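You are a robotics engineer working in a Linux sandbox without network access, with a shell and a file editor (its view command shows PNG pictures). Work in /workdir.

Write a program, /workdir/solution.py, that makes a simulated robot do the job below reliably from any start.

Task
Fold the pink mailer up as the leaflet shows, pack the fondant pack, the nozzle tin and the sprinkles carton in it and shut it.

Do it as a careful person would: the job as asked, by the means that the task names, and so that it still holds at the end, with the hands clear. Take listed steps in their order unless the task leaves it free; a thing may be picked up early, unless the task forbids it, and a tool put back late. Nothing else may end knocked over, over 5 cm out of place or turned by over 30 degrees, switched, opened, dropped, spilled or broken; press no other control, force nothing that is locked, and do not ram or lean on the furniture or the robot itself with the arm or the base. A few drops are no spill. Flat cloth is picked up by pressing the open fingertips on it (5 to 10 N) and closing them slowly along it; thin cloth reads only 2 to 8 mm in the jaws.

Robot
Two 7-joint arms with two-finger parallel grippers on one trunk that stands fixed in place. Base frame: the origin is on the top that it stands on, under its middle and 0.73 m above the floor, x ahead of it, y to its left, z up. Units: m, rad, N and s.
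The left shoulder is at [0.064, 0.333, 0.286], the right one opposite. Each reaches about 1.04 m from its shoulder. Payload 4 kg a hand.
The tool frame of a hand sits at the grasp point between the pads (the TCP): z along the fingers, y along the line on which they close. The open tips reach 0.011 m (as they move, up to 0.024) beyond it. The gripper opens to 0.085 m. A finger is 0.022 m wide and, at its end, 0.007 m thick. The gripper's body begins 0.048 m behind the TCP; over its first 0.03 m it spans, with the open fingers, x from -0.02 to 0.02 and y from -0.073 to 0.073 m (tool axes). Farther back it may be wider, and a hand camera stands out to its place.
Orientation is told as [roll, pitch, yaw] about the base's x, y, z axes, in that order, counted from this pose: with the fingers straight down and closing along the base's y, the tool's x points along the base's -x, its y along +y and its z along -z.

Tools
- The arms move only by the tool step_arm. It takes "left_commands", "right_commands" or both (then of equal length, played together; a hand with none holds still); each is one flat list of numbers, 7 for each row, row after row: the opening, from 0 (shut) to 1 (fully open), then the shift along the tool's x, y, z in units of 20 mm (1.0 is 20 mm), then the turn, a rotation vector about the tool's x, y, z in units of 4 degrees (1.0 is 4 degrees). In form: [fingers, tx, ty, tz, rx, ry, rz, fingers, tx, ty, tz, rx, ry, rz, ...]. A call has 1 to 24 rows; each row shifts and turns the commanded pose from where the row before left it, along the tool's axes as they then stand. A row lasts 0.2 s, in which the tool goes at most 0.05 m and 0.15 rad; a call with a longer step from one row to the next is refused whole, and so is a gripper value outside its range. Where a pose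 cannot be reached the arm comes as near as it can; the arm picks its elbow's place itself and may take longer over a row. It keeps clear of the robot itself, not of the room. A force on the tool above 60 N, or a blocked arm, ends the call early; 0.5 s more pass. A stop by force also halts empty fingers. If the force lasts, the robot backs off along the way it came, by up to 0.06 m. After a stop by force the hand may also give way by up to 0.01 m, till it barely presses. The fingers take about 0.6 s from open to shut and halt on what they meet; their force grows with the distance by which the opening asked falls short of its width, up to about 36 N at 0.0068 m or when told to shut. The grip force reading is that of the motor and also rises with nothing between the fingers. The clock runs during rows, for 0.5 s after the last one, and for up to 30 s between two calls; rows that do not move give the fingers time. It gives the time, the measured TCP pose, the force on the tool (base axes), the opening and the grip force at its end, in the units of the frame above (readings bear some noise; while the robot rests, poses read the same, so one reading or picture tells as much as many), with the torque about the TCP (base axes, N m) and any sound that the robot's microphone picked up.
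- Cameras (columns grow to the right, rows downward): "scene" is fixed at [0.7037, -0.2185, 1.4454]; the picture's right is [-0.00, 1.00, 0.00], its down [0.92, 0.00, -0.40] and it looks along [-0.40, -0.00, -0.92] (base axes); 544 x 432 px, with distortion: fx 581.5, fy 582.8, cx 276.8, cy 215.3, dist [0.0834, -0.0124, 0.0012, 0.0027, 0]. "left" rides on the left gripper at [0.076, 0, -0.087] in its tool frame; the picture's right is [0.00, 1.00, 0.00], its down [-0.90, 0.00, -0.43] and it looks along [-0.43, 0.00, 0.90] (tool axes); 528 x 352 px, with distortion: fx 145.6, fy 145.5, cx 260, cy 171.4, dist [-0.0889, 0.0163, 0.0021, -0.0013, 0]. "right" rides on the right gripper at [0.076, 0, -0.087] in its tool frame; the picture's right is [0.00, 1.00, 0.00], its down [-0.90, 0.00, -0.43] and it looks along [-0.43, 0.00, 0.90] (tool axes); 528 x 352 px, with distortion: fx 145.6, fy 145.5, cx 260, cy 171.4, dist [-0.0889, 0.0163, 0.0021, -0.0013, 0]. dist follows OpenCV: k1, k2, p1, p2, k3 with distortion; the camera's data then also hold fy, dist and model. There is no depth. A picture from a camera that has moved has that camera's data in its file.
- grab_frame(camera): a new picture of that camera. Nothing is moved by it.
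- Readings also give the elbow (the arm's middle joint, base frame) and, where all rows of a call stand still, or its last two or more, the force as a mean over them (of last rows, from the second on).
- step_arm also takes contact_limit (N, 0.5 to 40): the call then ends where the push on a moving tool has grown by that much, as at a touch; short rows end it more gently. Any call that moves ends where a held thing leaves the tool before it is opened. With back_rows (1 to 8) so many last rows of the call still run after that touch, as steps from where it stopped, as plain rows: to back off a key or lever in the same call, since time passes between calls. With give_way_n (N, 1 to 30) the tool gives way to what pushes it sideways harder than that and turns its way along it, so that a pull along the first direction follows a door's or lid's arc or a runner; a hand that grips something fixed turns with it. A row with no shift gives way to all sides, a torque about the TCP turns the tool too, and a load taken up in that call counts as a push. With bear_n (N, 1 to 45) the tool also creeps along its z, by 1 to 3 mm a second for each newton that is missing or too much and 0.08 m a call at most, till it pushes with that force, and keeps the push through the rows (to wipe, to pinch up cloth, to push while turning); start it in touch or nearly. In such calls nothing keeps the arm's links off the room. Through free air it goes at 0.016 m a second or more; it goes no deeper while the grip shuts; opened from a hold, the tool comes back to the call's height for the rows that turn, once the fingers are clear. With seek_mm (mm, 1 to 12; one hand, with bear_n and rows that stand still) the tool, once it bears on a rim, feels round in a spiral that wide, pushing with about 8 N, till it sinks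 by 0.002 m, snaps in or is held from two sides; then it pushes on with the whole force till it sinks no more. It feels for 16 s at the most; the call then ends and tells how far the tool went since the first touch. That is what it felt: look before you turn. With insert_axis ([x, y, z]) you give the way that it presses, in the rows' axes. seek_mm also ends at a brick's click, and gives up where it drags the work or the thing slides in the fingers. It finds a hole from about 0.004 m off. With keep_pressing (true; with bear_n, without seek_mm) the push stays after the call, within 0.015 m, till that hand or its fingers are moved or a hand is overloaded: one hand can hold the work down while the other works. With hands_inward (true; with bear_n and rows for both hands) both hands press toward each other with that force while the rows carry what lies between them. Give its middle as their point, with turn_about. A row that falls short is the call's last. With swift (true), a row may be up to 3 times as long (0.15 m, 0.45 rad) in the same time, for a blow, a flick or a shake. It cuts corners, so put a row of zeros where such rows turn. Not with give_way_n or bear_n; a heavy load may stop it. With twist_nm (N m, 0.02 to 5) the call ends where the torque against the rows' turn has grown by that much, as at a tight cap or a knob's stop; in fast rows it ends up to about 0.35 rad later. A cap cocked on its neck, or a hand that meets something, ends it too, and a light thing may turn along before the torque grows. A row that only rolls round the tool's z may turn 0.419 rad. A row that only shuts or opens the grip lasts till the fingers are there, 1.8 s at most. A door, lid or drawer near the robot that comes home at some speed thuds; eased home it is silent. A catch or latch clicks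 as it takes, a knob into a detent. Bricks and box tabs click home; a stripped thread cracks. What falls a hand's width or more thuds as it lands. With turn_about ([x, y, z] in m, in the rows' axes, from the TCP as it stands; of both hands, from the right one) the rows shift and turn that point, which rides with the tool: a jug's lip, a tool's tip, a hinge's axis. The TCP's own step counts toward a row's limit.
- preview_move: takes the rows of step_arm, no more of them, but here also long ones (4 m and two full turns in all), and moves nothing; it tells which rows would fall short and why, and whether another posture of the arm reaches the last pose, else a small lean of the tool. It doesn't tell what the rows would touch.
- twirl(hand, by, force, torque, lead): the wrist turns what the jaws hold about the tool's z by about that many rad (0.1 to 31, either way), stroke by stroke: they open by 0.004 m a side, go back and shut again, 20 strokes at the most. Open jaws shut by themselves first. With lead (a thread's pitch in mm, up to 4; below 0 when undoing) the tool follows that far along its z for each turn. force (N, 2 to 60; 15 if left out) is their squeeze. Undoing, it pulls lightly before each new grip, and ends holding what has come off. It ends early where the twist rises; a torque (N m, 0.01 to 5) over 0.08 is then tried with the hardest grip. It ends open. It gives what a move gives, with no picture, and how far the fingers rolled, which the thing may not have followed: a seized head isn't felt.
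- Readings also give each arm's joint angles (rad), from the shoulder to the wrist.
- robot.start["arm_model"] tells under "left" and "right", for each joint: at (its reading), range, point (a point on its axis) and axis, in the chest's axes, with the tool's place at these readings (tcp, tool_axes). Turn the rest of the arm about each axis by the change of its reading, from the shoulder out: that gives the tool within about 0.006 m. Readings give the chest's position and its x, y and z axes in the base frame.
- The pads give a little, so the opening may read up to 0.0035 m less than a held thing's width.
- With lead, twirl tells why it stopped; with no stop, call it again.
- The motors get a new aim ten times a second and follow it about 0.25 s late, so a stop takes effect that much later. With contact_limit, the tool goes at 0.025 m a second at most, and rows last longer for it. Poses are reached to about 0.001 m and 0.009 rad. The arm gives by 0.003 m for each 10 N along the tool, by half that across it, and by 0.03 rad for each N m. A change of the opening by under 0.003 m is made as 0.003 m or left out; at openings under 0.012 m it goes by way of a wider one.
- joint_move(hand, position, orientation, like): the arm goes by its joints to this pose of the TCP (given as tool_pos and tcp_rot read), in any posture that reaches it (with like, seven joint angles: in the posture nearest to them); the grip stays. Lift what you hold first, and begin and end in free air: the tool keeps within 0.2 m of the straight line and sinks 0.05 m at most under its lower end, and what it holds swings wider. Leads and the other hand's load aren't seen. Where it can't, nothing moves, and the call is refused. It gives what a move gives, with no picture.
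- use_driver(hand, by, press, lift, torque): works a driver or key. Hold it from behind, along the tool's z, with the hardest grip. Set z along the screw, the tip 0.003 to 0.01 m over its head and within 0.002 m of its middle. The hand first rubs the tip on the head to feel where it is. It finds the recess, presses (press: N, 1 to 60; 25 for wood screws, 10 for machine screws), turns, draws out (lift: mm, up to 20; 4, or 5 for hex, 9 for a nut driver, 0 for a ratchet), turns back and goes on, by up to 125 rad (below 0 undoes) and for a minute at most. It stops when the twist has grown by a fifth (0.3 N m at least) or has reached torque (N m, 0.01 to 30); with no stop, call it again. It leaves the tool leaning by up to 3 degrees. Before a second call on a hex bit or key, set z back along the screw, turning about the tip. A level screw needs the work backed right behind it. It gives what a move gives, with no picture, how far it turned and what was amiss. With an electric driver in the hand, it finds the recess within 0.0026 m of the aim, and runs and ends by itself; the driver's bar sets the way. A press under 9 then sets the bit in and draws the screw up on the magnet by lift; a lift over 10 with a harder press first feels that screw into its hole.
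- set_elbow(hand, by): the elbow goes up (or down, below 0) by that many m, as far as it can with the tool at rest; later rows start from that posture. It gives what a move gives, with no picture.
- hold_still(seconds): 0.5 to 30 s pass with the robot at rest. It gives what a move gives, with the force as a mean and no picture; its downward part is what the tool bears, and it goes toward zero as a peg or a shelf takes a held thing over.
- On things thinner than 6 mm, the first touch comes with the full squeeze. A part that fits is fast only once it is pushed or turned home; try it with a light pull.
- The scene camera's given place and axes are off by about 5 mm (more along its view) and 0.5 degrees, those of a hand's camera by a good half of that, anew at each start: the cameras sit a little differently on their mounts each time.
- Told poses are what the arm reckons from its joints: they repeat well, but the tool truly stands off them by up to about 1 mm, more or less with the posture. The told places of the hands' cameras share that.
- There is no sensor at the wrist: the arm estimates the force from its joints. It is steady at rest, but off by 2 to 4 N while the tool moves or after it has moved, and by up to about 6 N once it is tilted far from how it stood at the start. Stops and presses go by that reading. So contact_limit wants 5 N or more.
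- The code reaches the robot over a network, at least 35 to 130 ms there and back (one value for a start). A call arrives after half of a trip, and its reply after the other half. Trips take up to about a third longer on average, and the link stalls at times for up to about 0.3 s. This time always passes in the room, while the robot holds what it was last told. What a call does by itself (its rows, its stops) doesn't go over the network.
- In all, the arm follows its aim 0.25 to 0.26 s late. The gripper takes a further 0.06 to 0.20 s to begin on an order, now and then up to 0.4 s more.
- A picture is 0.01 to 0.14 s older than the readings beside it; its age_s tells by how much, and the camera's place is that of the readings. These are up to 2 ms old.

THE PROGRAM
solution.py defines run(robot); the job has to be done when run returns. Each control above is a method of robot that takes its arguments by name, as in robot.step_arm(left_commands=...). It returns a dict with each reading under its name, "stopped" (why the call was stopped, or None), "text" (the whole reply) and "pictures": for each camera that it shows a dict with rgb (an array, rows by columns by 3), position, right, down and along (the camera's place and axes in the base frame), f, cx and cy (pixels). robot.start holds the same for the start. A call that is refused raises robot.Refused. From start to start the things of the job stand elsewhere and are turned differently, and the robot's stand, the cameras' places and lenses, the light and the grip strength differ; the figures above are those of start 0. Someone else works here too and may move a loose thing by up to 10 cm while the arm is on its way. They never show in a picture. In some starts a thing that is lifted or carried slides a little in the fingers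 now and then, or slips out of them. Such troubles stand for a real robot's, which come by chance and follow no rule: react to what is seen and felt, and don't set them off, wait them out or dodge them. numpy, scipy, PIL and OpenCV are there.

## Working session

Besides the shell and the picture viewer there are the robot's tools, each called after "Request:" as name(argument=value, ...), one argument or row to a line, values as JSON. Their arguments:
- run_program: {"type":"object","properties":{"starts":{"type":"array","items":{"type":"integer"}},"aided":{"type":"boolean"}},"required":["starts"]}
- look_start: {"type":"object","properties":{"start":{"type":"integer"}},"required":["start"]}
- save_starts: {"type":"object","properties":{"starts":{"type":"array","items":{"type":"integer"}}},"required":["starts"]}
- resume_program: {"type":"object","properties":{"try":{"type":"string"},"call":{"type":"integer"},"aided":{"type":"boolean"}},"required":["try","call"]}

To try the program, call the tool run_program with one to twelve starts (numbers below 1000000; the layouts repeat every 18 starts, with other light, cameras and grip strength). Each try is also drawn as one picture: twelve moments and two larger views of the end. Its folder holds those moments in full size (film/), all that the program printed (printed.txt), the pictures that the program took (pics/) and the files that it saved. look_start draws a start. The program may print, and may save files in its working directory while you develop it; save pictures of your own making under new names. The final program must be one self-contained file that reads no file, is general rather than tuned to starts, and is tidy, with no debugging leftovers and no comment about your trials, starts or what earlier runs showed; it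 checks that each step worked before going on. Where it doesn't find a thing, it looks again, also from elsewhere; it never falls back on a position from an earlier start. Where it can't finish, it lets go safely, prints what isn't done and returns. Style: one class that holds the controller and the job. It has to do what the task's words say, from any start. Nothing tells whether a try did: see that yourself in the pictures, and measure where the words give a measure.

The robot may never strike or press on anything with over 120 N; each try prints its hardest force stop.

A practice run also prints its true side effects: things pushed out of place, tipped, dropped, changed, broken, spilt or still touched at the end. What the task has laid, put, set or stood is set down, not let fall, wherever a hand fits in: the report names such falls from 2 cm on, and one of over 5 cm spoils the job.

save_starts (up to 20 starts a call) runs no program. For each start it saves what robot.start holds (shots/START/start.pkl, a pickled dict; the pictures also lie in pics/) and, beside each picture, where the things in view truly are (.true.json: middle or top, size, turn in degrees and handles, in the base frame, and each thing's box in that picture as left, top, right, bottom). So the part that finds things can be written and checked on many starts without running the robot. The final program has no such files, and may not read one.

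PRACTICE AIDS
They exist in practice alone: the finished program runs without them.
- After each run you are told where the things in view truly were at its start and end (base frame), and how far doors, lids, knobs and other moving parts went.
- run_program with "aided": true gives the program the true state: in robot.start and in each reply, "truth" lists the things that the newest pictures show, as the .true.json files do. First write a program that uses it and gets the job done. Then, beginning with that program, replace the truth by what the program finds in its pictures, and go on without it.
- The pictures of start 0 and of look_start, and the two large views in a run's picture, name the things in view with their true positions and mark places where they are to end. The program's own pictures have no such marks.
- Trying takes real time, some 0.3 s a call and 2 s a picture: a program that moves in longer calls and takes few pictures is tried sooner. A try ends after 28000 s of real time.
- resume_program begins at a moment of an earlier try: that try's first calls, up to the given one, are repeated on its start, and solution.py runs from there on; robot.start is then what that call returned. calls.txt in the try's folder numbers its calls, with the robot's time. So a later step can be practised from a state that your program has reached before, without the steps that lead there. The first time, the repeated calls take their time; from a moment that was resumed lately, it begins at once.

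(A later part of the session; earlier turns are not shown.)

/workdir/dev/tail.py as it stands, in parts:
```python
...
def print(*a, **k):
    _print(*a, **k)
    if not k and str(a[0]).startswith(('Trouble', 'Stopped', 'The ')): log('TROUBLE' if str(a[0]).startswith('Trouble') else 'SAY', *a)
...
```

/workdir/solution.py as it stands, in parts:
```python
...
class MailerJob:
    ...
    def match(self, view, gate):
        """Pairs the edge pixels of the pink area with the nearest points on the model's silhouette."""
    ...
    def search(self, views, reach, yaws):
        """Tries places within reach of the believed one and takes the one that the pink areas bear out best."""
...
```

View /workdir/v/in190.png

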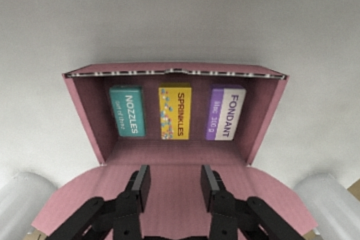

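Request:
run_program(
  starts=[164,169,161,146,166,163,158,159],
  aided=true,
)

```text
start 164: the program ran to its end; ended at 692 s after 649 calls; force stops 0; side effects: none; picture: runs/092_start164/film.png
truly, at the start (base frame, m): pink mailer middle [0.237, -0.083, 0.002], turned 91.0 degrees; fondant pack middle [0.224, -0.478, 0.012], turned 23.0 degrees; pink mailer inside top [0.233, -0.083, 0.003], turned 91.0 degrees; nozzle tin middle [0.321, 0.142, 0.011], turned -121.0 degrees; sprinkles carton middle [0.111, 0.137, 0.013], turned -138.0 degrees; pink mailer right front ear middle [0.318, 0.044, 0.002], turned to -0.0 degrees (shut 90.0, open 0.0); pink mailer front wall middle [0.322, -0.081, 0.002], turned to 0.0 degrees (shut 90.0, open 0.0); pink mailer right outer wall middle [0.234, 0.05, 0.002], turned to -0.0 degrees (shut 90.0, open 0.0); pink mailer right wall top middle [0.233, 0.082, 0.002], turned to 0.0 degrees (shut 90.0, open 0.0); pink mailer left front ear middle [0.324, -0.205, 0.002], turned to -0.0 degrees (shut 90.0, open 0.0); pink mailer right inner wall middle [0.233, 0.114, 0.002], turned to 0.0 degrees (shut 90.0, open 0.0); pink mailer left inner wall middle [0.242, -0.279, 0.002], turned to 0.0 degrees (shut 90.0, open 0.0); pink mailer left wall top middle [0.241, -0.247, 0.002], turned to 0.0 degrees (shut 90.0, open 0.0); pink mailer left outer wall middle [0.24, -0.215, 0.002], turned to -0.0 degrees (shut 90.0, open 0.0); pink mailer right back ear middle [0.15, 0.04, 0.002], turned to 0.0 degrees (shut 90.0, open 0.0); pink mailer left back ear middle [0.156, -0.209, 0.002], turned to 0.0 degrees (shut 90.0, open 0.0)
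truly, at the end (base frame, m): pink mailer middle [0.284, 0.003, 0.002], turned 94.0 degrees; fondant pack middle [0.224, -0.478, 0.012], turned 23.0 degrees; nozzle tin middle [0.293, 0.329, 0.011], turned -180.0 degrees; sprinkles carton middle [0.291, -0.529, 0.013], turned -149.0 degrees; pink mailer left inner wall middle [0.297, -0.194, 0.002], turned to 0.4 degrees (shut 90.0, open 0.0); pink mailer right inner wall middle [0.271, 0.199, 0.002], turned to 0.0 degrees (shut 90.0, open 0.0); pink mailer left wall top middle [0.294, -0.162, 0.002], turned to 0.1 degrees (shut 90.0, open 0.0); pink mailer left front ear middle [0.354, -0.118, 0.029], turned to -0.5 degrees (shut 90.0, open 0.0); pink mailer right wall top middle [0.273, 0.167, 0.002], turned to -0.0 degrees (shut 90.0, open 0.0); pink mailer left outer wall middle [0.292, -0.13, 0.002], turned to 0.0 degrees (shut 90.0, open 0.0); pink mailer right outer wall middle [0.275, 0.135, 0.002], turned to 0.4 degrees (shut 90.0, open 0.0); pink mailer left back ear middle [0.208, -0.127, 0.002], turned to 0.7 degrees (shut 90.0, open 0.0); pink mailer right back ear middle [0.192, 0.122, 0.002], turned to 1.4 degrees (shut 90.0, open 0.0); pink mailer front wall middle [0.346, 0.007, 0.03], turned to 78.4 degrees (shut 90.0, open 0.0); pink mailer left lid wing middle [0.121, -0.121, 0.002], turned to 0.5 degrees (shut 90.0, open 0.0); pink mailer right lid wing middle [0.106, 0.105, 0.002], turned to 0.5 degrees (shut 90.0, open 0.0)
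truly, parts that move: pink mailer right front ear turns from 90 (shut) to 0 (open) degrees: -0 at the start, -10.5 to 0.1 on the way, -0.6 at the end; pink mailer front wall turns from 90 (shut) to 0 (open) degrees: 0 at the start, 0 to 139.9 on the way, 78.4 at the end; pink mailer right outer wall turns from 90 (shut) to 0 (open) degrees: -0 at the start, -0 to 0.5 on the way, 0.4 at the end; pink mailer right wall top turns from 90 (shut) to 0 (open) degrees: 0 at the start, 0 to 0 on the way, -0 at the end; pink mailer left front ear turns from 90 (shut) to 0 (open) degrees: -0 at the start, -0.7 to 0.2 on the way, -0.5 at the end; pink mailer right inner wall turns from 90 (shut) to 0 (open) degrees: 0 at the start, 0 to 0.2 on the way, 0 at the end; pink mailer left inner wall turns from 90 (shut) to 0 (open) degrees: 0 at the start, -0.1 to 0.9 on the way, 0.4 at the end; pink mailer left wall top turns from 90 (shut) to 0 (open) degrees: 0 at the start, -0.1 to 0.5 on the way, 0.1 at the end

start 169: the program ran to its end; ended at 719 s after 650 calls; force stops 0; side effects: none; picture: runs/092_start169/film.png
truly, at the start (base frame, m): pink mailer middle [0.271, -0.071, 0.002], turned 90.0 degrees; fondant pack middle [0.239, -0.417, 0.012], turned -7.0 degrees; pink mailer inside top [0.267, -0.071, 0.003], turned 90.0 degrees; nozzle tin middle [0.232, 0.281, 0.011], turned 65.0 degrees; sprinkles carton middle [0.003, 0.222, 0.013], turned -18.0 degrees; pink mailer right front ear middle [0.354, 0.055, 0.002], turned to -0.0 degrees (shut 90.0, open 0.0); pink mailer left front ear middle [0.356, -0.195, 0.002], turned to -0.0 degrees (shut 90.0, open 0.0); pink mailer right wall top middle [0.27, 0.094, 0.002], turned to 0.0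 degrees (shut 90.0, open 0.0); pink mailer right inner wall middle [0.269, 0.126, 0.002], turned to 0.0 degrees (shut 90.0, open 0.0); pink mailer right outer wall middle [0.27, 0.062, 0.002], turned to 0.0 degrees (shut 90.0, open 0.0); pink mailer front wall middle [0.356, -0.07, 0.002], turned to -0.0 degrees (shut 90.0, open 0.0); pink mailer left outer wall middle [0.272, -0.203, 0.002], turned to -0.0 degrees (shut 90.0, open 0.0); pink mailer left wall top middle [0.272, -0.236, 0.002], turned to 0.0 degrees (shut 90.0, open 0.0); pink mailer left inner wall middle [0.273, -0.267, 0.002], turned to 0.0 degrees (shut 90.0, open 0.0); pink mailer left back ear middle [0.188, -0.196, 0.002], turned to 0.0 degrees (shut 90.0, open 0.0); pink mailer right back ear middle [0.186, 0.053, 0.002], turned to 0.0 degrees (shut 90.0, open 0.0)
truly, at the end (base frame, m): pink mailer middle [0.289, 0.001, 0.002], turned 93.0 degrees; fondant pack middle [0.239, -0.417, 0.012], turned -7.0 degrees; pink mailer inside top [0.285, 0.001, 0.003], turned 93.0 degrees; nozzle tin middle [0.293, 0.328, 0.011], turned -30.0 degrees; sprinkles carton middle [0.293, -0.353, 0.013], turned 150.0 degrees; pink mailer left inner wall middle [0.297, -0.195, 0.002], turned to 0.5 degrees (shut 90.0, open 0.0); pink mailer right inner wall middle [0.28, 0.198, 0.002], turned to 0.0 degrees (shut 90.0, open 0.0); pink mailer left wall top middle [0.296, -0.164, 0.002], turned to 0.2 degrees (shut 90.0, open 0.0); pink mailer left outer wall middle [0.295, -0.131, 0.002], turned to 0.0 degrees (shut 90.0, open 0.0); pink mailer right outer wall middle [0.283, 0.134, 0.002], turned to 0.3 degrees (shut 90.0, open 0.0); pink mailer left back ear middle [0.21, -0.127, 0.002], turned to 1.1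 degrees (shut 90.0, open 0.0); pink mailer right back ear middle [0.199, 0.122, 0.002], turned to 0.9 degrees (shut 90.0, open 0.0); pink mailer left lid wing middle [0.124, -0.119, 0.002], turned to 0.6 degrees (shut 90.0, open 0.0); pink mailer right lid wing middle [0.114, 0.107, 0.002], turned to 0.4 degrees (shut 90.0, open 0.0); pink mailer back wall middle [0.203, -0.003, 0.002], turned to 0.0 degrees (shut 90.0, open 0.0); pink mailer lid middle [0.119, -0.006, 0.002], turned to 0.1 degrees (shut 90.0, open 0.0)
truly, parts that move: pink mailer right front ear turns from 90 (shut) to 0 (open) degrees: -0 at the start, -13.3 to -0 on the way, -0.5 at the end; pink mailer left front ear turns from 90 (shut) to 0 (open) degrees: -0 at the start, -0.7 to 0.3 on the way, -0.5 at the end; pink mailer right wall top turns from 90 (shut) to 0 (open) degrees: 0 at the start, 0 to 0.1 on the way, -0 at the end; pink mailer right inner wall turns from 90 (shut) to 0 (open) degrees: 0 at the start, 0 to 0.4 on the way, 0 at the end; pink mailer right outer wall turns from 90 (shut) to 0 (open) degrees: 0 at the start, 0 to 0.4 on the way, 0.3 at the end; pink mailer front wall turns from 90 (shut) to 0 (open) degrees: -0 at the start, -0 to 141.2 on the way, 79.4 at the end; pink mailer left outer wall turns from 90 (shut) to 0 (open) degrees: -0 at the start, -0 to 0.5 on the way, 0 at the end; pink mailer left wall top turns from 90 (shut) to 0 (open) degrees: 0 at the start, -0.1 to 0.7 on the way, 0.2 at the end
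Trouble while moving the sprinkles carton aside: out of reach, approached as far as the arm can: row 14 (row 14: the arm would meet the robot's body; short by 0.018 m and 0.105 rad).

start 161: the program ran to its end; ended at 761 s after 660 calls; force stops 0; side effects: none; picture: runs/092_start161/film.png
truly, at the start (base frame, m): pink mailer middle [0.253, -0.153, 0.002], turned 80.0 degrees; fondant pack middle [0.082, -0.568, 0.012], turned -22.0 degrees; pink mailer inside top [0.249, -0.152, 0.003], turned 80.0 degrees; nozzle tin middle [0.193, 0.161, 0.011], turned -140.0 degrees; sprinkles carton middle [0.089, 0.131, 0.013], turned -6.0 degrees; pink mailer left front ear middle [0.314, -0.291, 0.002], turned to -0.0 degrees (shut 90.0, open 0.0); pink mailer left inner wall middle [0.218, -0.347, 0.002], turned to 0.0 degrees (shut 90.0, open 0.0); pink mailer left wall top middle [0.224, -0.315, 0.002], turned to 0.0 degrees (shut 90.0, open 0.0); pink mailer right front ear middle [0.358, -0.045, 0.002], turned to -0.0 degrees (shut 90.0, open 0.0); pink mailer left outer wall middle [0.229, -0.284, 0.002], turned to -0.0 degrees (shut 90.0, open 0.0); pink mailer front wall middle [0.337, -0.168, 0.002], turned to 0.0 degrees (shut 90.0, open 0.0); pink mailer right outer wall middle [0.276, -0.023, 0.002], turned to -0.0 degrees (shut 90.0, open 0.0); pink mailer right wall top middle [0.282, 0.009, 0.002], turned to 0.0 degrees (shut 90.0, open 0.0); pink mailer right inner wall middle [0.288, 0.04, 0.002], turned to 0.0 degrees (shut 90.0, open 0.0); pink mailer left back ear middle [0.148, -0.261, 0.002], turned to 0.0 degrees (shut 90.0, open 0.0)
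truly, at the end (base frame, m): pink mailer middle [0.284, -0.009, 0.002], turned 90.0 degrees; fondant pack middle [0.082, -0.568, 0.012], turned -22.0 degrees; pink mailer inside top [0.28, -0.009, 0.003], turned 90.0 degrees; nozzle tin middle [0.293, 0.33, 0.011], turned -180.0 degrees; sprinkles carton middle [0.255, -0.429, 0.013], turned -180.0 degrees; pink mailer left inner wall middle [0.284, -0.206, 0.002], turned to 0.4 degrees (shut 90.0, open 0.0); pink mailer right inner wall middle [0.284, 0.188, 0.002], turned to 0.0 degrees (shut 90.0, open 0.0); pink mailer left front ear middle [0.346, -0.134, 0.029], turned to -0.5 degrees (shut 90.0, open 0.0); pink mailer left wall top middle [0.284, -0.174, 0.002], turned to 0.2 degrees (shut 90.0, open 0.0); pink mailer right wall top middle [0.284, 0.156, 0.002], turned to -0.0 degrees (shut 90.0, open 0.0); pink mailer left outer wall middle [0.284, -0.141, 0.002], turned to 0.0 degrees (shut 90.0, open 0.0); pink mailer right outer wall middle [0.284, 0.124, 0.002], turned to 0.3 degrees (shut 90.0, open 0.0); pink mailer left back ear middle [0.2, -0.134, 0.002], turned to 1.0 degrees (shut 90.0, open 0.0); pink mailer right back ear middle [0.199, 0.116, 0.002], turned to 0.9 degrees (shut 90.0, open 0.0); pink mailer front wall middle [0.346, -0.009, 0.03], turned to 78.7 degrees (shut 90.0, open 0.0); pink mailer left lid wing middle [0.113, -0.122, 0.002], turned to 0.5 degrees (shut 90.0, open 0.0)
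truly, parts that move: pink mailer left front ear turns from 90 (shut) to 0 (open) degrees: -0 at the start, -10.8 to -0 on the way, -0.5 at the end; pink mailer left inner wall turns from 90 (shut) to 0 (open) degrees: 0 at the start, 0 to 0.9 on the way, 0.4 at the end; pink mailer left wall top turns from 90 (shut) to 0 (open) degrees: 0 at the start, 0 to 0.5 on the way, 0.2 at the end; pink mailer right front ear turns from 90 (shut) to 0 (open) degrees: -0 at the start, -0.7 to 0.2 on the way, -0.6 at the end; pink mailer left outer wall turns from 90 (shut) to 0 (open) degrees: -0 at the start, -0 to 0.5 on the way, 0 at the end; pink mailer front wall turns from 90 (shut) to 0 (open) degrees: 0 at the start, 0 to 140 on the way, 78.7 at the end; pink mailer right outer wall turns from 90 (shut) to 0 (open) degrees: -0 at the start, -0 to 0.3 on the way, 0.3 at the end; pink mailer right wall top turns from 90 (shut) to 0 (open) degrees: 0 at the start, 0 to 0.4 on the way, -0 at the end

start 146: the program ran to its end; ended at 689 s after 632 calls; force stops 1, the hardest at 60 N; side effects: none; picture: runs/092_start146/film.png
truly, at the start (base frame, m): pink mailer middle [0.237, -0.083, 0.002], turned 91.0 degrees; fondant pack middle [0.224, -0.478, 0.012], turned 23.0 degrees; pink mailer inside top [0.233, -0.083, 0.003], turned 91.0 degrees; nozzle tin middle [0.321, 0.142, 0.011], turned -121.0 degrees; sprinkles carton middle [0.111, 0.137, 0.013], turned -138.0 degrees; pink mailer right front ear middle [0.318, 0.044, 0.002], turned to -0.0 degrees (shut 90.0, open 0.0); pink mailer front wall middle [0.322, -0.081, 0.002], turned to 0.0 degrees (shut 90.0, open 0.0); pink mailer right outer wall middle [0.234, 0.05, 0.002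], turned to -0.0 degrees (shut 90.0, open 0.0); pink mailer right wall top middle [0.233, 0.082, 0.002], turned to 0.0 degrees (shut 90.0, open 0.0); pink mailer right inner wall middle [0.233, 0.114, 0.002], turned to 0.0 degrees (shut 90.0, open 0.0); pink mailer left front ear middle [0.324, -0.206, 0.002], turned to -0.0 degrees (shut 90.0, open 0.0); pink mailer right back ear middle [0.15, 0.04, 0.002], turned to 0.0 degrees (shut 90.0, open 0.0); pink mailer back wall middle [0.151, -0.085, 0.002], turned to -0.0 degrees (shut 90.0, open 0.0); pink mailer left inner wall middle [0.242, -0.279, 0.002], turned to 0.0 degrees (shut 90.0, open 0.0); pink mailer left outer wall middle [0.24, -0.215, 0.002], turned to -0.0 degrees (shut 90.0, open 0.0); pink mailer left wall top middle [0.241, -0.247, 0.002], turned to 0.0 degrees (shut 90.0, open 0.0)
truly, at the end (base frame, m): pink mailer middle [0.285, 0.005, 0.002], turned 94.0 degrees; fondant pack middle [0.224, -0.478, 0.012], turned 23.0 degrees; pink mailer inside top [0.281, 0.005, 0.003], turned 94.0 degrees; nozzle tin middle [0.292, 0.33, 0.011], turned -180.0 degrees; sprinkles carton middle [0.289, -0.53, 0.013], turned -150.0 degrees; pink mailer left inner wall middle [0.297, -0.191, 0.002], turned to 0.2 degrees (shut 90.0, open 0.0); pink mailer right inner wall middle [0.273, 0.201, 0.002], turned to -0.0 degrees (shut 90.0, open 0.0); pink mailer right front ear middle [0.339, 0.133, 0.029], turned to -0.5 degrees (shut 90.0, open 0.0); pink mailer right wall top middle [0.275, 0.17, 0.002], turned to -0.0 degrees (shut 90.0, open 0.0); pink mailer left wall top middle [0.295, -0.16, 0.002], turned to 0.1 degrees (shut 90.0, open 0.0); pink mailer left front ear middle [0.355, -0.116, 0.029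], turned to -0.5 degrees (shut 90.0, open 0.0); pink mailer right outer wall middle [0.277, 0.137, 0.002], turned to 0.3 degrees (shut 90.0, open 0.0); pink mailer left outer wall middle [0.293, -0.127, 0.002], turned to 0.0 degrees (shut 90.0, open 0.0); pink mailer left back ear middle [0.209, -0.125, 0.002], turned to 0.3 degrees (shut 90.0, open 0.0); pink mailer right back ear middle [0.193, 0.124, 0.002], turned to 1.1 degrees (shut 90.0, open 0.0); pink mailer front wall middle [0.347, 0.009, 0.03], turned to 79.1 degrees (shut 90.0, open 0.0)
truly, parts that move: pink mailer right front ear turns from 90 (shut) to 0 (open) degrees: -0 at the start, -12.2 to 0.2 on the way, -0.5 at the end; pink mailer front wall turns from 90 (shut) to 0 (open) degrees: 0 at the start, 0 to 140.7 on the way, 79.1 at the end; pink mailer right outer wall turns from 90 (shut) to 0 (open) degrees: -0 at the start, -0 to 0.4 on the way, 0.3 at the end; pink mailer right wall top turns from 90 (shut) to 0 (open) degrees: 0 at the start, 0 to 0 on the way, -0 at the end; pink mailer right inner wall turns from 90 (shut) to 0 (open) degrees: 0 at the start, 0 to 0.2 on the way, -0 at the end; pink mailer left front ear turns from 90 (shut) to 0 (open) degrees: -0 at the start, -0.7 to 0.2 on the way, -0.5 at the end; pink mailer right back ear turns from 90 (shut) to 0 (open) degrees: 0 at the start, 0 to 1.1 on the way, 1.1 at the end; pink mailer back wall turns from 90 (shut) to 0 (open) degrees: -0 at the start, -0 to -0 on the way, -0 at the end

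start 166: the program ran to its end; ended at 681 s after 622 calls; force stops 1, the hardest at 60 N; side effects: none; picture: runs/092_start166/film.png
truly, at the start (base frame, m): pink mailer middle [0.198, -0.139, 0.002], turned 90.0 degrees; fondant pack middle [0.22, -0.449, 0.012], turned -144.0 degrees; pink mailer inside top [0.194, -0.139, 0.003], turned 90.0 degrees; nozzle tin middle [0.185, 0.181, 0.011], turned -123.0 degrees; sprinkles carton middle [0.206, 0.336, 0.013], turned -178.0 degrees; pink mailer right front ear middle [0.282, -0.014, 0.002], turned to -0.0 degrees (shut 90.0, open 0.0); pink mailer left front ear middle [0.282, -0.263, 0.002], turned to -0.0 degrees (shut 90.0, open 0.0); pink mailer right inner wall middle [0.197, 0.058, 0.002], turned to 0.0 degrees (shut 90.0, open 0.0); pink mailer right wall top middle [0.197, 0.026, 0.002], turned to 0.0 degrees (shut 90.0, open 0.0); pink mailer front wall middle [0.283, -0.139, 0.002], turned to 0.0 degrees (shut 90.0, open 0.0); pink mailer right outer wall middle [0.197, -0.006, 0.002], turned to -0.0 degrees (shut 90.0, open 0.0); pink mailer left inner wall middle [0.198, -0.335, 0.002], turned to 0.0 degrees (shut 90.0, open 0.0); pink mailer left wall top middle [0.198, -0.303, 0.002], turned to 0.0 degrees (shut 90.0, open 0.0); pink mailer left outer wall middle [0.198, -0.271, 0.002], turned to -0.0 degrees (shut 90.0, open 0.0); pink mailer right back ear middle [0.113, -0.014, 0.002], turned to 0.0 degrees (shut 90.0, open 0.0); pink mailer left back ear middle [0.113, -0.263, 0.002], turned to 0.0 degrees (shut 90.0, open 0.0)
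truly, at the end (base frame, m): pink mailer middle [0.288, -0.007, 0.002], turned 91.0 degrees; fondant pack middle [0.22, -0.449, 0.012], turned -144.0 degrees; pink mailer inside top [0.284, -0.007, 0.003], turned 91.0 degrees; nozzle tin middle [0.291, 0.378, 0.011], turned -60.0 degrees; sprinkles carton middle [0.206, 0.336, 0.013], turned -178.0 degrees; pink mailer left inner wall middle [0.293, -0.204, 0.002], turned to 0.4 degrees (shut 90.0, open 0.0); pink mailer right inner wall middle [0.284, 0.189, 0.002], turned to 0.3 degrees (shut 90.0, open 0.0); pink mailer left front ear middle [0.353, -0.131, 0.029], turned to -0.6 degrees (shut 90.0, open 0.0); pink mailer left wall top middle [0.292, -0.172, 0.002], turned to 0.2 degrees (shut 90.0, open 0.0); pink mailer right front ear middle [0.348, 0.119, 0.029], turned to -0.6 degrees (shut 90.0, open 0.0); pink mailer right wall top middle [0.285, 0.157, 0.002], turned to 0.1 degrees (shut 90.0, open 0.0); pink mailer left outer wall middle [0.291, -0.14, 0.002], turned to 0.0 degrees (shut 90.0, open 0.0); pink mailer right outer wall middle [0.285, 0.125, 0.002], turned to 0.4 degrees (shut 90.0, open 0.0); pink mailer left back ear middle [0.207, -0.134, 0.002], turned to 1.1 degrees (shut 90.0, open 0.0); pink mailer right back ear middle [0.201, 0.116, 0.002], turned to 1.0 degrees (shut 90.0, open 0.0); pink mailer front wall middle [0.35, -0.006, 0.03], turned to 78.8 degrees (shut 90.0, open 0.0)
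truly, parts that move: pink mailer right front ear turns from 90 (shut) to 0 (open) degrees: -0 at the start, -11.9 to -0 on the way, -0.6 at the end; pink mailer left front ear turns from 90 (shut) to 0 (open) degrees: -0 at the start, -0.8 to 0.5 on the way, -0.6 at the end; pink mailer right inner wall turns from 90 (shut) to 0 (open) degrees: 0 at the start, 0 to 0.5 on the way, 0.3 at the end; pink mailer right wall top turns from 90 (shut) to 0 (open) degrees: 0 at the start, 0 to 0.4 on the way, 0.1 at the end; pink mailer front wall turns from 90 (shut) to 0 (open) degrees: 0 at the start, 0 to 140.5 on the way, 78.8 at the end; pink mailer right outer wall turns from 90 (shut) to 0 (open) degrees: -0 at the start, -0 to 0.5 on the way, 0.4 at the end; pink mailer left inner wall turns from 90 (shut) to 0 (open) degrees: 0 at the start, -0.1 to 0.9 on the way, 0.4 at the end; pink mailer left wall top turns from 90 (shut) to 0 (open) degrees: 0 at the start, -0.1 to 0.5 on the way, 0.2 at the end

start 163: the program ran to its end; ended at 720 s after 638 calls; force stops 0; side effects: none; picture: runs/092_start163/film.png
truly, at the start (base frame, m): pink mailer middle [0.18, -0.076, 0.002], turned 121.0 degrees; fondant pack middle [0.189, -0.457, 0.012], turned -60.0 degrees; pink mailer inside top [0.177, -0.078, 0.003], turned 121.0 degrees; nozzle tin middle [0.237, 0.309, 0.011], turned 133.0 degrees; sprinkles carton middle [0.215, 0.18, 0.013], turned 107.0 degrees; pink mailer front wall middle [0.253, -0.032, 0.002], turned to 0.0 degrees (shut 90.0, open 0.0); pink mailer right front ear middle [0.188, 0.075, 0.002], turned to -0.0 degrees (shut 90.0, open 0.0); pink mailer left inner wall middle [0.281, -0.244, 0.002], turned to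 0.0 degrees (shut 90.0, open 0.0); pink mailer left wall top middle [0.265, -0.217, 0.002], turned to 0.0 degrees (shut 90.0, open 0.0); pink mailer left front ear middle [0.317, -0.139, 0.002], turned to -0.0 degrees (shut 90.0, open 0.0); pink mailer left outer wall middle [0.248, -0.189, 0.002], turned to -0.0 degrees (shut 90.0, open 0.0); pink mailer right outer wall middle [0.112, 0.038, 0.002], turned to -0.0 degrees (shut 90.0, open 0.0); pink mailer right wall top middle [0.095, 0.066, 0.002], turned to 0.0 degrees (shut 90.0, open 0.0); pink mailer right inner wall middle [0.079, 0.093, 0.002], turned to 0.0 degrees (shut 90.0, open 0.0); pink mailer left back ear middle [0.172, -0.226, 0.002], turned to 0.0 degrees (shut 90.0, open 0.0)
truly, at the end (base frame, m): pink mailer middle [0.284, 0.014, 0.002], turned 90.0 degrees; fondant pack middle [0.189, -0.457, 0.012], turned -60.0 degrees; pink mailer inside top [0.28, 0.014, 0.003], turned 90.0 degrees; nozzle tin middle [0.29, 0.356, 0.011], turned 121.0 degrees; sprinkles carton middle [0.253, 0.457, 0.013], turned 180.0 degrees; pink mailer right inner wall middle [0.284, 0.211, 0.002], turned to 0.1 degrees (shut 90.0, open 0.0); pink mailer right front ear middle [0.346, 0.139, 0.029], turned to -0.7 degrees (shut 90.0, open 0.0); pink mailer left inner wall middle [0.284, -0.182, 0.002], turned to 0.2 degrees (shut 90.0, open 0.0); pink mailer right wall top middle [0.284, 0.179, 0.002], turned to 0.0 degrees (shut 90.0, open 0.0); pink mailer left front ear middle [0.347, -0.11, 0.029], turned to -0.7 degrees (shut 90.0, open 0.0); pink mailer left wall top middle [0.284, -0.151, 0.002], turned to 0.1 degrees (shut 90.0, open 0.0); pink mailer right outer wall middle [0.284, 0.147, 0.002], turned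 to 0.4 degrees (shut 90.0, open 0.0); pink mailer left outer wall middle [0.284, -0.118, 0.002], turned to -0.0 degrees (shut 90.0, open 0.0); pink mailer right back ear middle [0.2, 0.139, 0.002], turned to 1.1 degrees (shut 90.0, open 0.0); pink mailer left back ear middle [0.2, -0.111, 0.002], turned to 0.5 degrees (shut 90.0, open 0.0); pink mailer front wall middle [0.346, 0.014, 0.03], turned to 78.6 degrees (shut 90.0, open 0.0)
truly, parts that move: pink mailer front wall turns from 90 (shut) to 0 (open) degrees: 0 at the start, 0 to 140.1 on the way, 78.6 at the end; pink mailer right front ear turns from 90 (shut) to 0 (open) degrees: -0 at the start, -11 to 0.3 on the way, -0.7 at the end; pink mailer left inner wall turns from 90 (shut) to 0 (open) degrees: 0 at the start, 0 to 0.7 on the way, 0.2 at the end; pink mailer left wall top turns from 90 (shut) to 0 (open) degrees: 0 at the start, 0 to 0.3 on the way, 0.1 at the end; pink mailer left front ear turns from 90 (shut) to 0 (open) degrees: -0 at the start, -1 to 0.3 on the way, -0.7 at the end; pink mailer left outer wall turns from 90 (shut) to 0 (open) degrees: -0 at the start, -0 to 0.3 on the way, -0 at the end; pink mailer right outer wall turns from 90 (shut) to 0 (open) degrees: -0 at the start, -0 to 0.4 on the way, 0.4 at the end; pink mailer right wall top turns from 90 (shut) to 0 (open) degrees: 0 at the start, 0 to 0.1 on the way, 0 at the end

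start 158: the program ran to its end; ended at 751 s after 654 calls; force stops 0; side effects: none; picture: runs/092_start158/film.png
truly, at the start (base frame, m): pink mailer middle [0.242, -0.063, 0.002], turned 74.0 degrees; fondant pack middle [0.194, -0.414, 0.012], turned 39.0 degrees; pink mailer inside top [0.238, -0.062, 0.003], turned 74.0 degrees; nozzle tin middle [0.212, 0.267, 0.011], turned -98.0 degrees; sprinkles carton middle [-0.002, 0.147, 0.013], turned -27.0 degrees; pink mailer right front ear middle [0.358, 0.033, 0.002], turned to -0.0 degrees (shut 90.0, open 0.0); pink mailer right inner wall middle [0.297, 0.125, 0.002], turned to 0.0 degrees (shut 90.0, open 0.0); pink mailer right wall top middle [0.288, 0.095, 0.002], turned to 0.0 degrees (shut 90.0, open 0.0); pink mailer right outer wall middle [0.279, 0.064, 0.002], turned to -0.0 degrees (shut 90.0, open 0.0); pink mailer front wall middle [0.324, -0.087, 0.002], turned to 0.0 degrees (shut 90.0, open 0.0); pink mailer right back ear middle [0.196, 0.08, 0.002], turned to 0.0 degrees (shut 90.0, open 0.0); pink mailer left front ear middle [0.288, -0.207, 0.002], turned to -0.0 degrees (shut 90.0, open 0.0); pink mailer back wall middle [0.16, -0.039, 0.002], turned to -0.0 degrees (shut 90.0, open 0.0); pink mailer right lid wing middle [0.11, 0.093, 0.002], turned to 0.0 degrees (shut 90.0, open 0.0); pink mailer left outer wall middle [0.205, -0.191, 0.002], turned to -0.0 degrees (shut 90.0, open 0.0)
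truly, at the end (base frame, m): pink mailer middle [0.287, -0.003, 0.002], turned 88.0 degrees; fondant pack middle [0.291, -0.331, 0.012], turned -1.0 degrees; pink mailer inside top [0.283, -0.003, 0.003], turned 88.0 degrees; nozzle tin middle [0.292, 0.33, 0.011], turned 0.0 degrees; sprinkles carton middle [0.255, 0.405, 0.013], turned 0.0 degrees; pink mailer right inner wall middle [0.293, 0.194, 0.002], turned to 0.1 degrees (shut 90.0, open 0.0); pink mailer left inner wall middle [0.282, -0.2, 0.002], turned to 0.4 degrees (shut 90.0, open 0.0); pink mailer left front ear middle [0.346, -0.13, 0.029], turned to -0.6 degrees (shut 90.0, open 0.0); pink mailer left wall top middle [0.283, -0.168, 0.002], turned to 0.1 degrees (shut 90.0, open 0.0); pink mailer right wall top middle [0.292, 0.162, 0.002], turned to 0.0 degrees (shut 90.0, open 0.0); pink mailer right front ear middle [0.353, 0.12, 0.029], turned to -0.6 degrees (shut 90.0, open 0.0); pink mailer left outer wall middle [0.284, -0.136, 0.002], turned to 0.0 degrees (shut 90.0, open 0.0); pink mailer right outer wall middle [0.291, 0.129, 0.002], turned to 0.3 degrees (shut 90.0, open 0.0); pink mailer right back ear middle [0.207, 0.124, 0.002], turned to 1.1 degrees (shut 90.0, open 0.0); pink mailer left back ear middle [0.2, -0.126, 0.002], turned to 0.8 degrees (shut 90.0, open 0.0); pink mailer front wall middle [0.349, -0.005, 0.03], turned to 79.0 degrees (shut 90.0, open 0.0)
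truly, parts that move: pink mailer right front ear turns from 90 (shut) to 0 (open) degrees: -0 at the start, -12.2 to -0 on the way, -0.6 at the end; pink mailer right inner wall turns from 90 (shut) to 0 (open) degrees: 0 at the start, 0 to 0.6 on the way, 0.1 at the end; pink mailer right wall top turns from 90 (shut) to 0 (open) degrees: 0 at the start, 0 to 0.3 on the way, 0 at the end; pink mailer right outer wall turns from 90 (shut) to 0 (open) degrees: -0 at the start, -0 to 0.4 on the way, 0.3 at the end; pink mailer front wall turns from 90 (shut) to 0 (open) degrees: 0 at the start, 0 to 140.7 on the way, 79 at the end; pink mailer right back ear turns from 90 (shut) to 0 (open) degrees: 0 at the start, 0 to 1.1 on the way, 1.1 at the end; pink mailer left front ear turns from 90 (shut) to 0 (open) degrees: -0 at the start, -12.2 to 0.1 on the way, -0.6 at the end; pink mailer back wall turns from 90 (shut) to 0 (open) degrees: -0 at the start, -0 to -0 on the way, -0 at the end

start 159: the program ran to its end; ended at 710 s after 647 calls; force stops 1, the hardest at 60 N; side effects: none; picture: runs/092_start159/film.png
truly, at the start (base frame, m): pink mailer middle [0.172, -0.134, 0.002], turned 80.0 degrees; fondant pack middle [0.253, -0.387, 0.012], turned -146.0 degrees; pink mailer inside top [0.168, -0.133, 0.003], turned 80.0 degrees; nozzle tin middle [0.128, 0.203, 0.011], turned -65.0 degrees; sprinkles carton middle [0.231, 0.184, 0.013], turned 69.0 degrees; pink mailer left front ear middle [0.234, -0.271, 0.002], turned to -0.0 degrees (shut 90.0, open 0.0); pink mailer right front ear middle [0.276, -0.025, 0.002], turned to -0.0 degrees (shut 90.0, open 0.0); pink mailer left inner wall middle [0.139, -0.328, 0.002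], turned to 0.0 degrees (shut 90.0, open 0.0); pink mailer left wall top middle [0.144, -0.296, 0.002], turned to 0.0 degrees (shut 90.0, open 0.0); pink mailer front wall middle [0.256, -0.148, 0.002], turned to 0.0 degrees (shut 90.0, open 0.0); pink mailer left outer wall middle [0.15, -0.264, 0.002], turned to -0.0 degrees (shut 90.0, open 0.0); pink mailer right inner wall middle [0.206, 0.06, 0.002], turned to 0.0 degrees (shut 90.0, open 0.0); pink mailer right wall top middle [0.2, 0.029, 0.002], turned to 0.0 degrees (shut 90.0, open 0.0); pink mailer right outer wall middle [0.195, -0.003, 0.002], turned to -0.0 degrees (shut 90.0, open 0.0)
truly, at the end (base frame, m): pink mailer middle [0.279, -0.003, 0.002], turned 90.0 degrees; fondant pack middle [0.253, -0.387, 0.012], turned -146.0 degrees; nozzle tin middle [0.258, 0.406, 0.011], turned 0.0 degrees; sprinkles carton middle [0.29, 0.33, 0.013], turned 180.0 degrees; pink mailer left inner wall middle [0.281, -0.2, 0.002], turned to 0.3 degrees (shut 90.0, open 0.0); pink mailer right inner wall middle [0.278, 0.193, 0.002], turned to 0.3 degrees (shut 90.0, open 0.0); pink mailer left wall top middle [0.28, -0.168, 0.002], turned to 0.1 degrees (shut 90.0, open 0.0); pink mailer left outer wall middle [0.28, -0.136, 0.002], turned to 0.0 degrees (shut 90.0, open 0.0); pink mailer left back ear middle [0.196, -0.129, 0.002], turned to 1.1 degrees (shut 90.0, open 0.0); pink mailer right back ear middle [0.195, 0.121, 0.002], turned to 1.2 degrees (shut 90.0, open 0.0); pink mailer left lid wing middle [0.11, -0.118, 0.002], turned to 0.6 degrees (shut 90.0, open 0.0); pink mailer right lid wing middle [0.108, 0.109, 0.002], turned to 0.4 degrees (shut 90.0, open 0.0); pink mailer back wall middle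 [0.194, -0.004, 0.002], turned to -0.0 degrees (shut 90.0, open 0.0); pink mailer lid middle [0.11, -0.004, 0.002], turned to 0.1 degrees (shut 90.0, open 0.0)
truly, parts that move: pink mailer left front ear turns from 90 (shut) to 0 (open) degrees: -0 at the start, -12.5 to 0.5 on the way, -0.5 at the end; pink mailer right front ear turns from 90 (shut) to 0 (open) degrees: -0 at the start, -0.6 to 0.1 on the way, -0.6 at the end; pink mailer left inner wall turns from 90 (shut) to 0 (open) degrees: 0 at the start, -0.1 to 0.7 on the way, 0.3 at the end; pink mailer left wall top turns from 90 (shut) to 0 (open) degrees: 0 at the start, -0.1 to 0.3 on the way, 0.1 at the end; pink mailer front wall turns from 90 (shut) to 0 (open) degrees: 0 at the start, 0 to 140.8 on the way, 78.9 at the end; pink mailer left outer wall turns from 90 (shut) to 0 (open) degrees: -0 at the start, -0 to 0.4 on the way, 0 at the end; pink mailer right inner wall turns from 90 (shut) to 0 (open) degrees: 0 at the start, 0 to 0.7 on the way, 0.3 at the end; pink mailer right wall top turns from 90 (shut) to 0 (open) degrees: 0 at the start, 0 to 0.6 on the way, 0.1 at the end
```

```bash
cd /workdir; cp dev/plain_084.py solution.py; cat > dev/cyc.py <<'E'
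import sys, glob, re, collections, numpy as np
R=collections.defaultdict(list)
for f in sorted(glob.glob(f'runs/{sys.argv[1]}_start*/log.txt')):
    for l in open(f):
        if l.startswith('ABORT'): print(f[9:17], l[:110].strip())
        m=re.match(r'CYCLE (\d+) side (-?\d)',l)
        if m:
            g=lambda k:(re.search(k+r' (-?\d+)',l) or [0,np.nan])[1]
            R[int(m[1])].append((int(m[2]),float(g('hold')),float(g('squeeze')),float(g('after')),'60 N' in l or 'passed its' in l,'STOP' in l))
for v in sorted(R):
    a=np.array(R[v],float)
    print(v,'n',len(a),'force stops',int(a[:,4].sum()),'(+side',int(a[a[:,0]>0,4].sum()),') other',int(a[:,5].sum()-a[:,4].sum()),'hold',np.nanmean(a[:,1]).round(1),'squeeze',np.nanpercentile(a[:,2],[5,25,50]).round(0),'missed',int((a[:,2]<8).sum()),'after',np.nanmedian(a[:,3]))
E
python dev/cyc.py 092; grep -h -m2 -E "hardest|stops so" runs/092_start164/log.txt
```

```text
0 n 64 force stops 3 (+side 2 ) other 0 hold 24.4 squeeze [14. 15. 16.] missed 0 after 13.0
1 n 64 force stops 0 (+side 0 ) other 0 hold 24.6 squeeze [14. 15. 16.] missed 0 after 13.5
2 n 64 force stops 0 (+side 0 ) other 0 hold 18.9 squeeze [12. 13. 14.] missed 0 after 11.0
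3 n 64 force stops 0 (+side 0 ) other 0 hold 24.6 squeeze [ 9. 10. 11.] missed 0 after 10.0
4 n 64 force stops 0 (+side 0 ) other 0 hold 24.5 squeeze [14. 15. 16.] missed 0 after 12.0
5 n 64 force stops 0 (+side 0 ) other 0 hold 34.6 squeeze [14. 16. 18.] missed 0 after 16.0
```

```bash
cd /workdir; for s in 146 166 159; do grep "^CYCLE" runs/092_start$s/log.txt | grep -n -B1 -A1 STOP | cut -c1-150; done; grep -m1 -A22 "^time" runs/092_start164/log.txt | cut -c1-110 | tail -8
```

```text
26-CYCLE 5 side -1 hold 35 squeeze 17 after 16 [295.  -31.   92.9]
27:CYCLE 0 side -1 hold 24 STOP stopped in row 5 (left hand): the force on the tool passed its limit a [295.  -31.   92.9]
28-CYCLE 1 side -1 hold 24 squeeze 14 after 13 [294.  -28.   93.4]
12-CYCLE 5 side 1 hold 33 squeeze 18 after 15 [301.  -24.   91.1]
13:CYCLE 0 side 1 hold 25 squeeze 16 STOP stopped in row 2 (right hand): the force on the tool passed its limit  [301.  -24.   91.1]
14-CYCLE 1 side 1 hold 25 squeeze 17 after 14 [300.  -29.   90.6]
21-CYCLE 5 side 1 hold 36 squeeze 21 after 21 [291.  -31.   91.1]
22:CYCLE 0 side 1 hold 26 squeeze 18 STOP stopped in row 3 (right hand): the force on the tool passed its limit  [291.  -31.   91.1]
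23-CYCLE 1 side 1 hold 26 squeeze 19 after 17 [290.  -36.   91.1]
right_joint angles: [0.545, 0.651, -0.356, 2.428, -0.103, -0.096, -2.227]
right_elbow: [0.28, -0.2029, 0.622]
left joints allow a turn about the tool's z of: [5.061, -3.84]
chest position: [-0.0001, -0.0, 0.2857]
chest axes: [[1.0, 0.0, 0.0002], [0.0, 1.0, 0.0], [-0.0002, 0.0, 1.0]]
CYCLE 4 side 1 hold 24 squeeze 14 after 13 [300.   -6.   92.9]
CYCLE 5 side 1 hold 33 squeeze 16 after 14 [300.   -8.   92.9]
CYCLE 0 side 1 hold 25 squeeze 16 after 13 [300.   -8.   92.9]
```

```bash
cd /workdir && cmp solution.py dev/plain_084.py && echo same && wc -l solution.py && python -m py_compile solution.py && grep -n -i -E "truth|open\(|pickle|imwrite|\.save\(|start [0-9]|trial|debug" solution.py | head -30; grep -n "^class \|^def \|^import\|^from" solution.py
```

```text
same
1681 solution.py
664:        views, before, trials = self.photos_all_round(), (self.belief, self.expected), []
675:            trials.append((error, self.belief, self.expected))
678:        _, self.belief, self.expected = min(trials, key=lambda trial: trial[0])
6:import itertools
7:import re
8:from types import SimpleNamespace
10:import cv2
11:import numpy as np
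12:from scipy.optimize import least_squares
13:from scipy.spatial import cKDTree
14:from scipy.spatial.distance import cdist
15:from scipy.spatial.transform import Rotation
72:def unit(vector):
76:def sin(angle):
80:def cos(angle):
84:def heading(vector):
88:def wrap(angle):
92:def square(size):
96:def frame(origin=(0, 0, 0), axes=np.eye(3)):
102:def turn(axis, angle, about=(0, 0, 0)):
107:def on_table(x, y, yaw):
111:def carry(pose, points):
115:def up(pose, height):
119:def drawn_back(pose, distance):
123:def mismatch(pose, other):
128:def tip_reach(gap):
132:def aim(point, camera, lean=(0, 0), gap=0., x=0., y=0.):
143:def glide(start, goal, count):
149:def flap_path(length, radius, top, squeeze=10):
159:def lid_frame(tilt):
164:def hand_balls(pose, gap):
176:def arm_span(hand, pose):
181:def clearance(balls, others):
185:class MailerJob:
1680:def run(robot):
```

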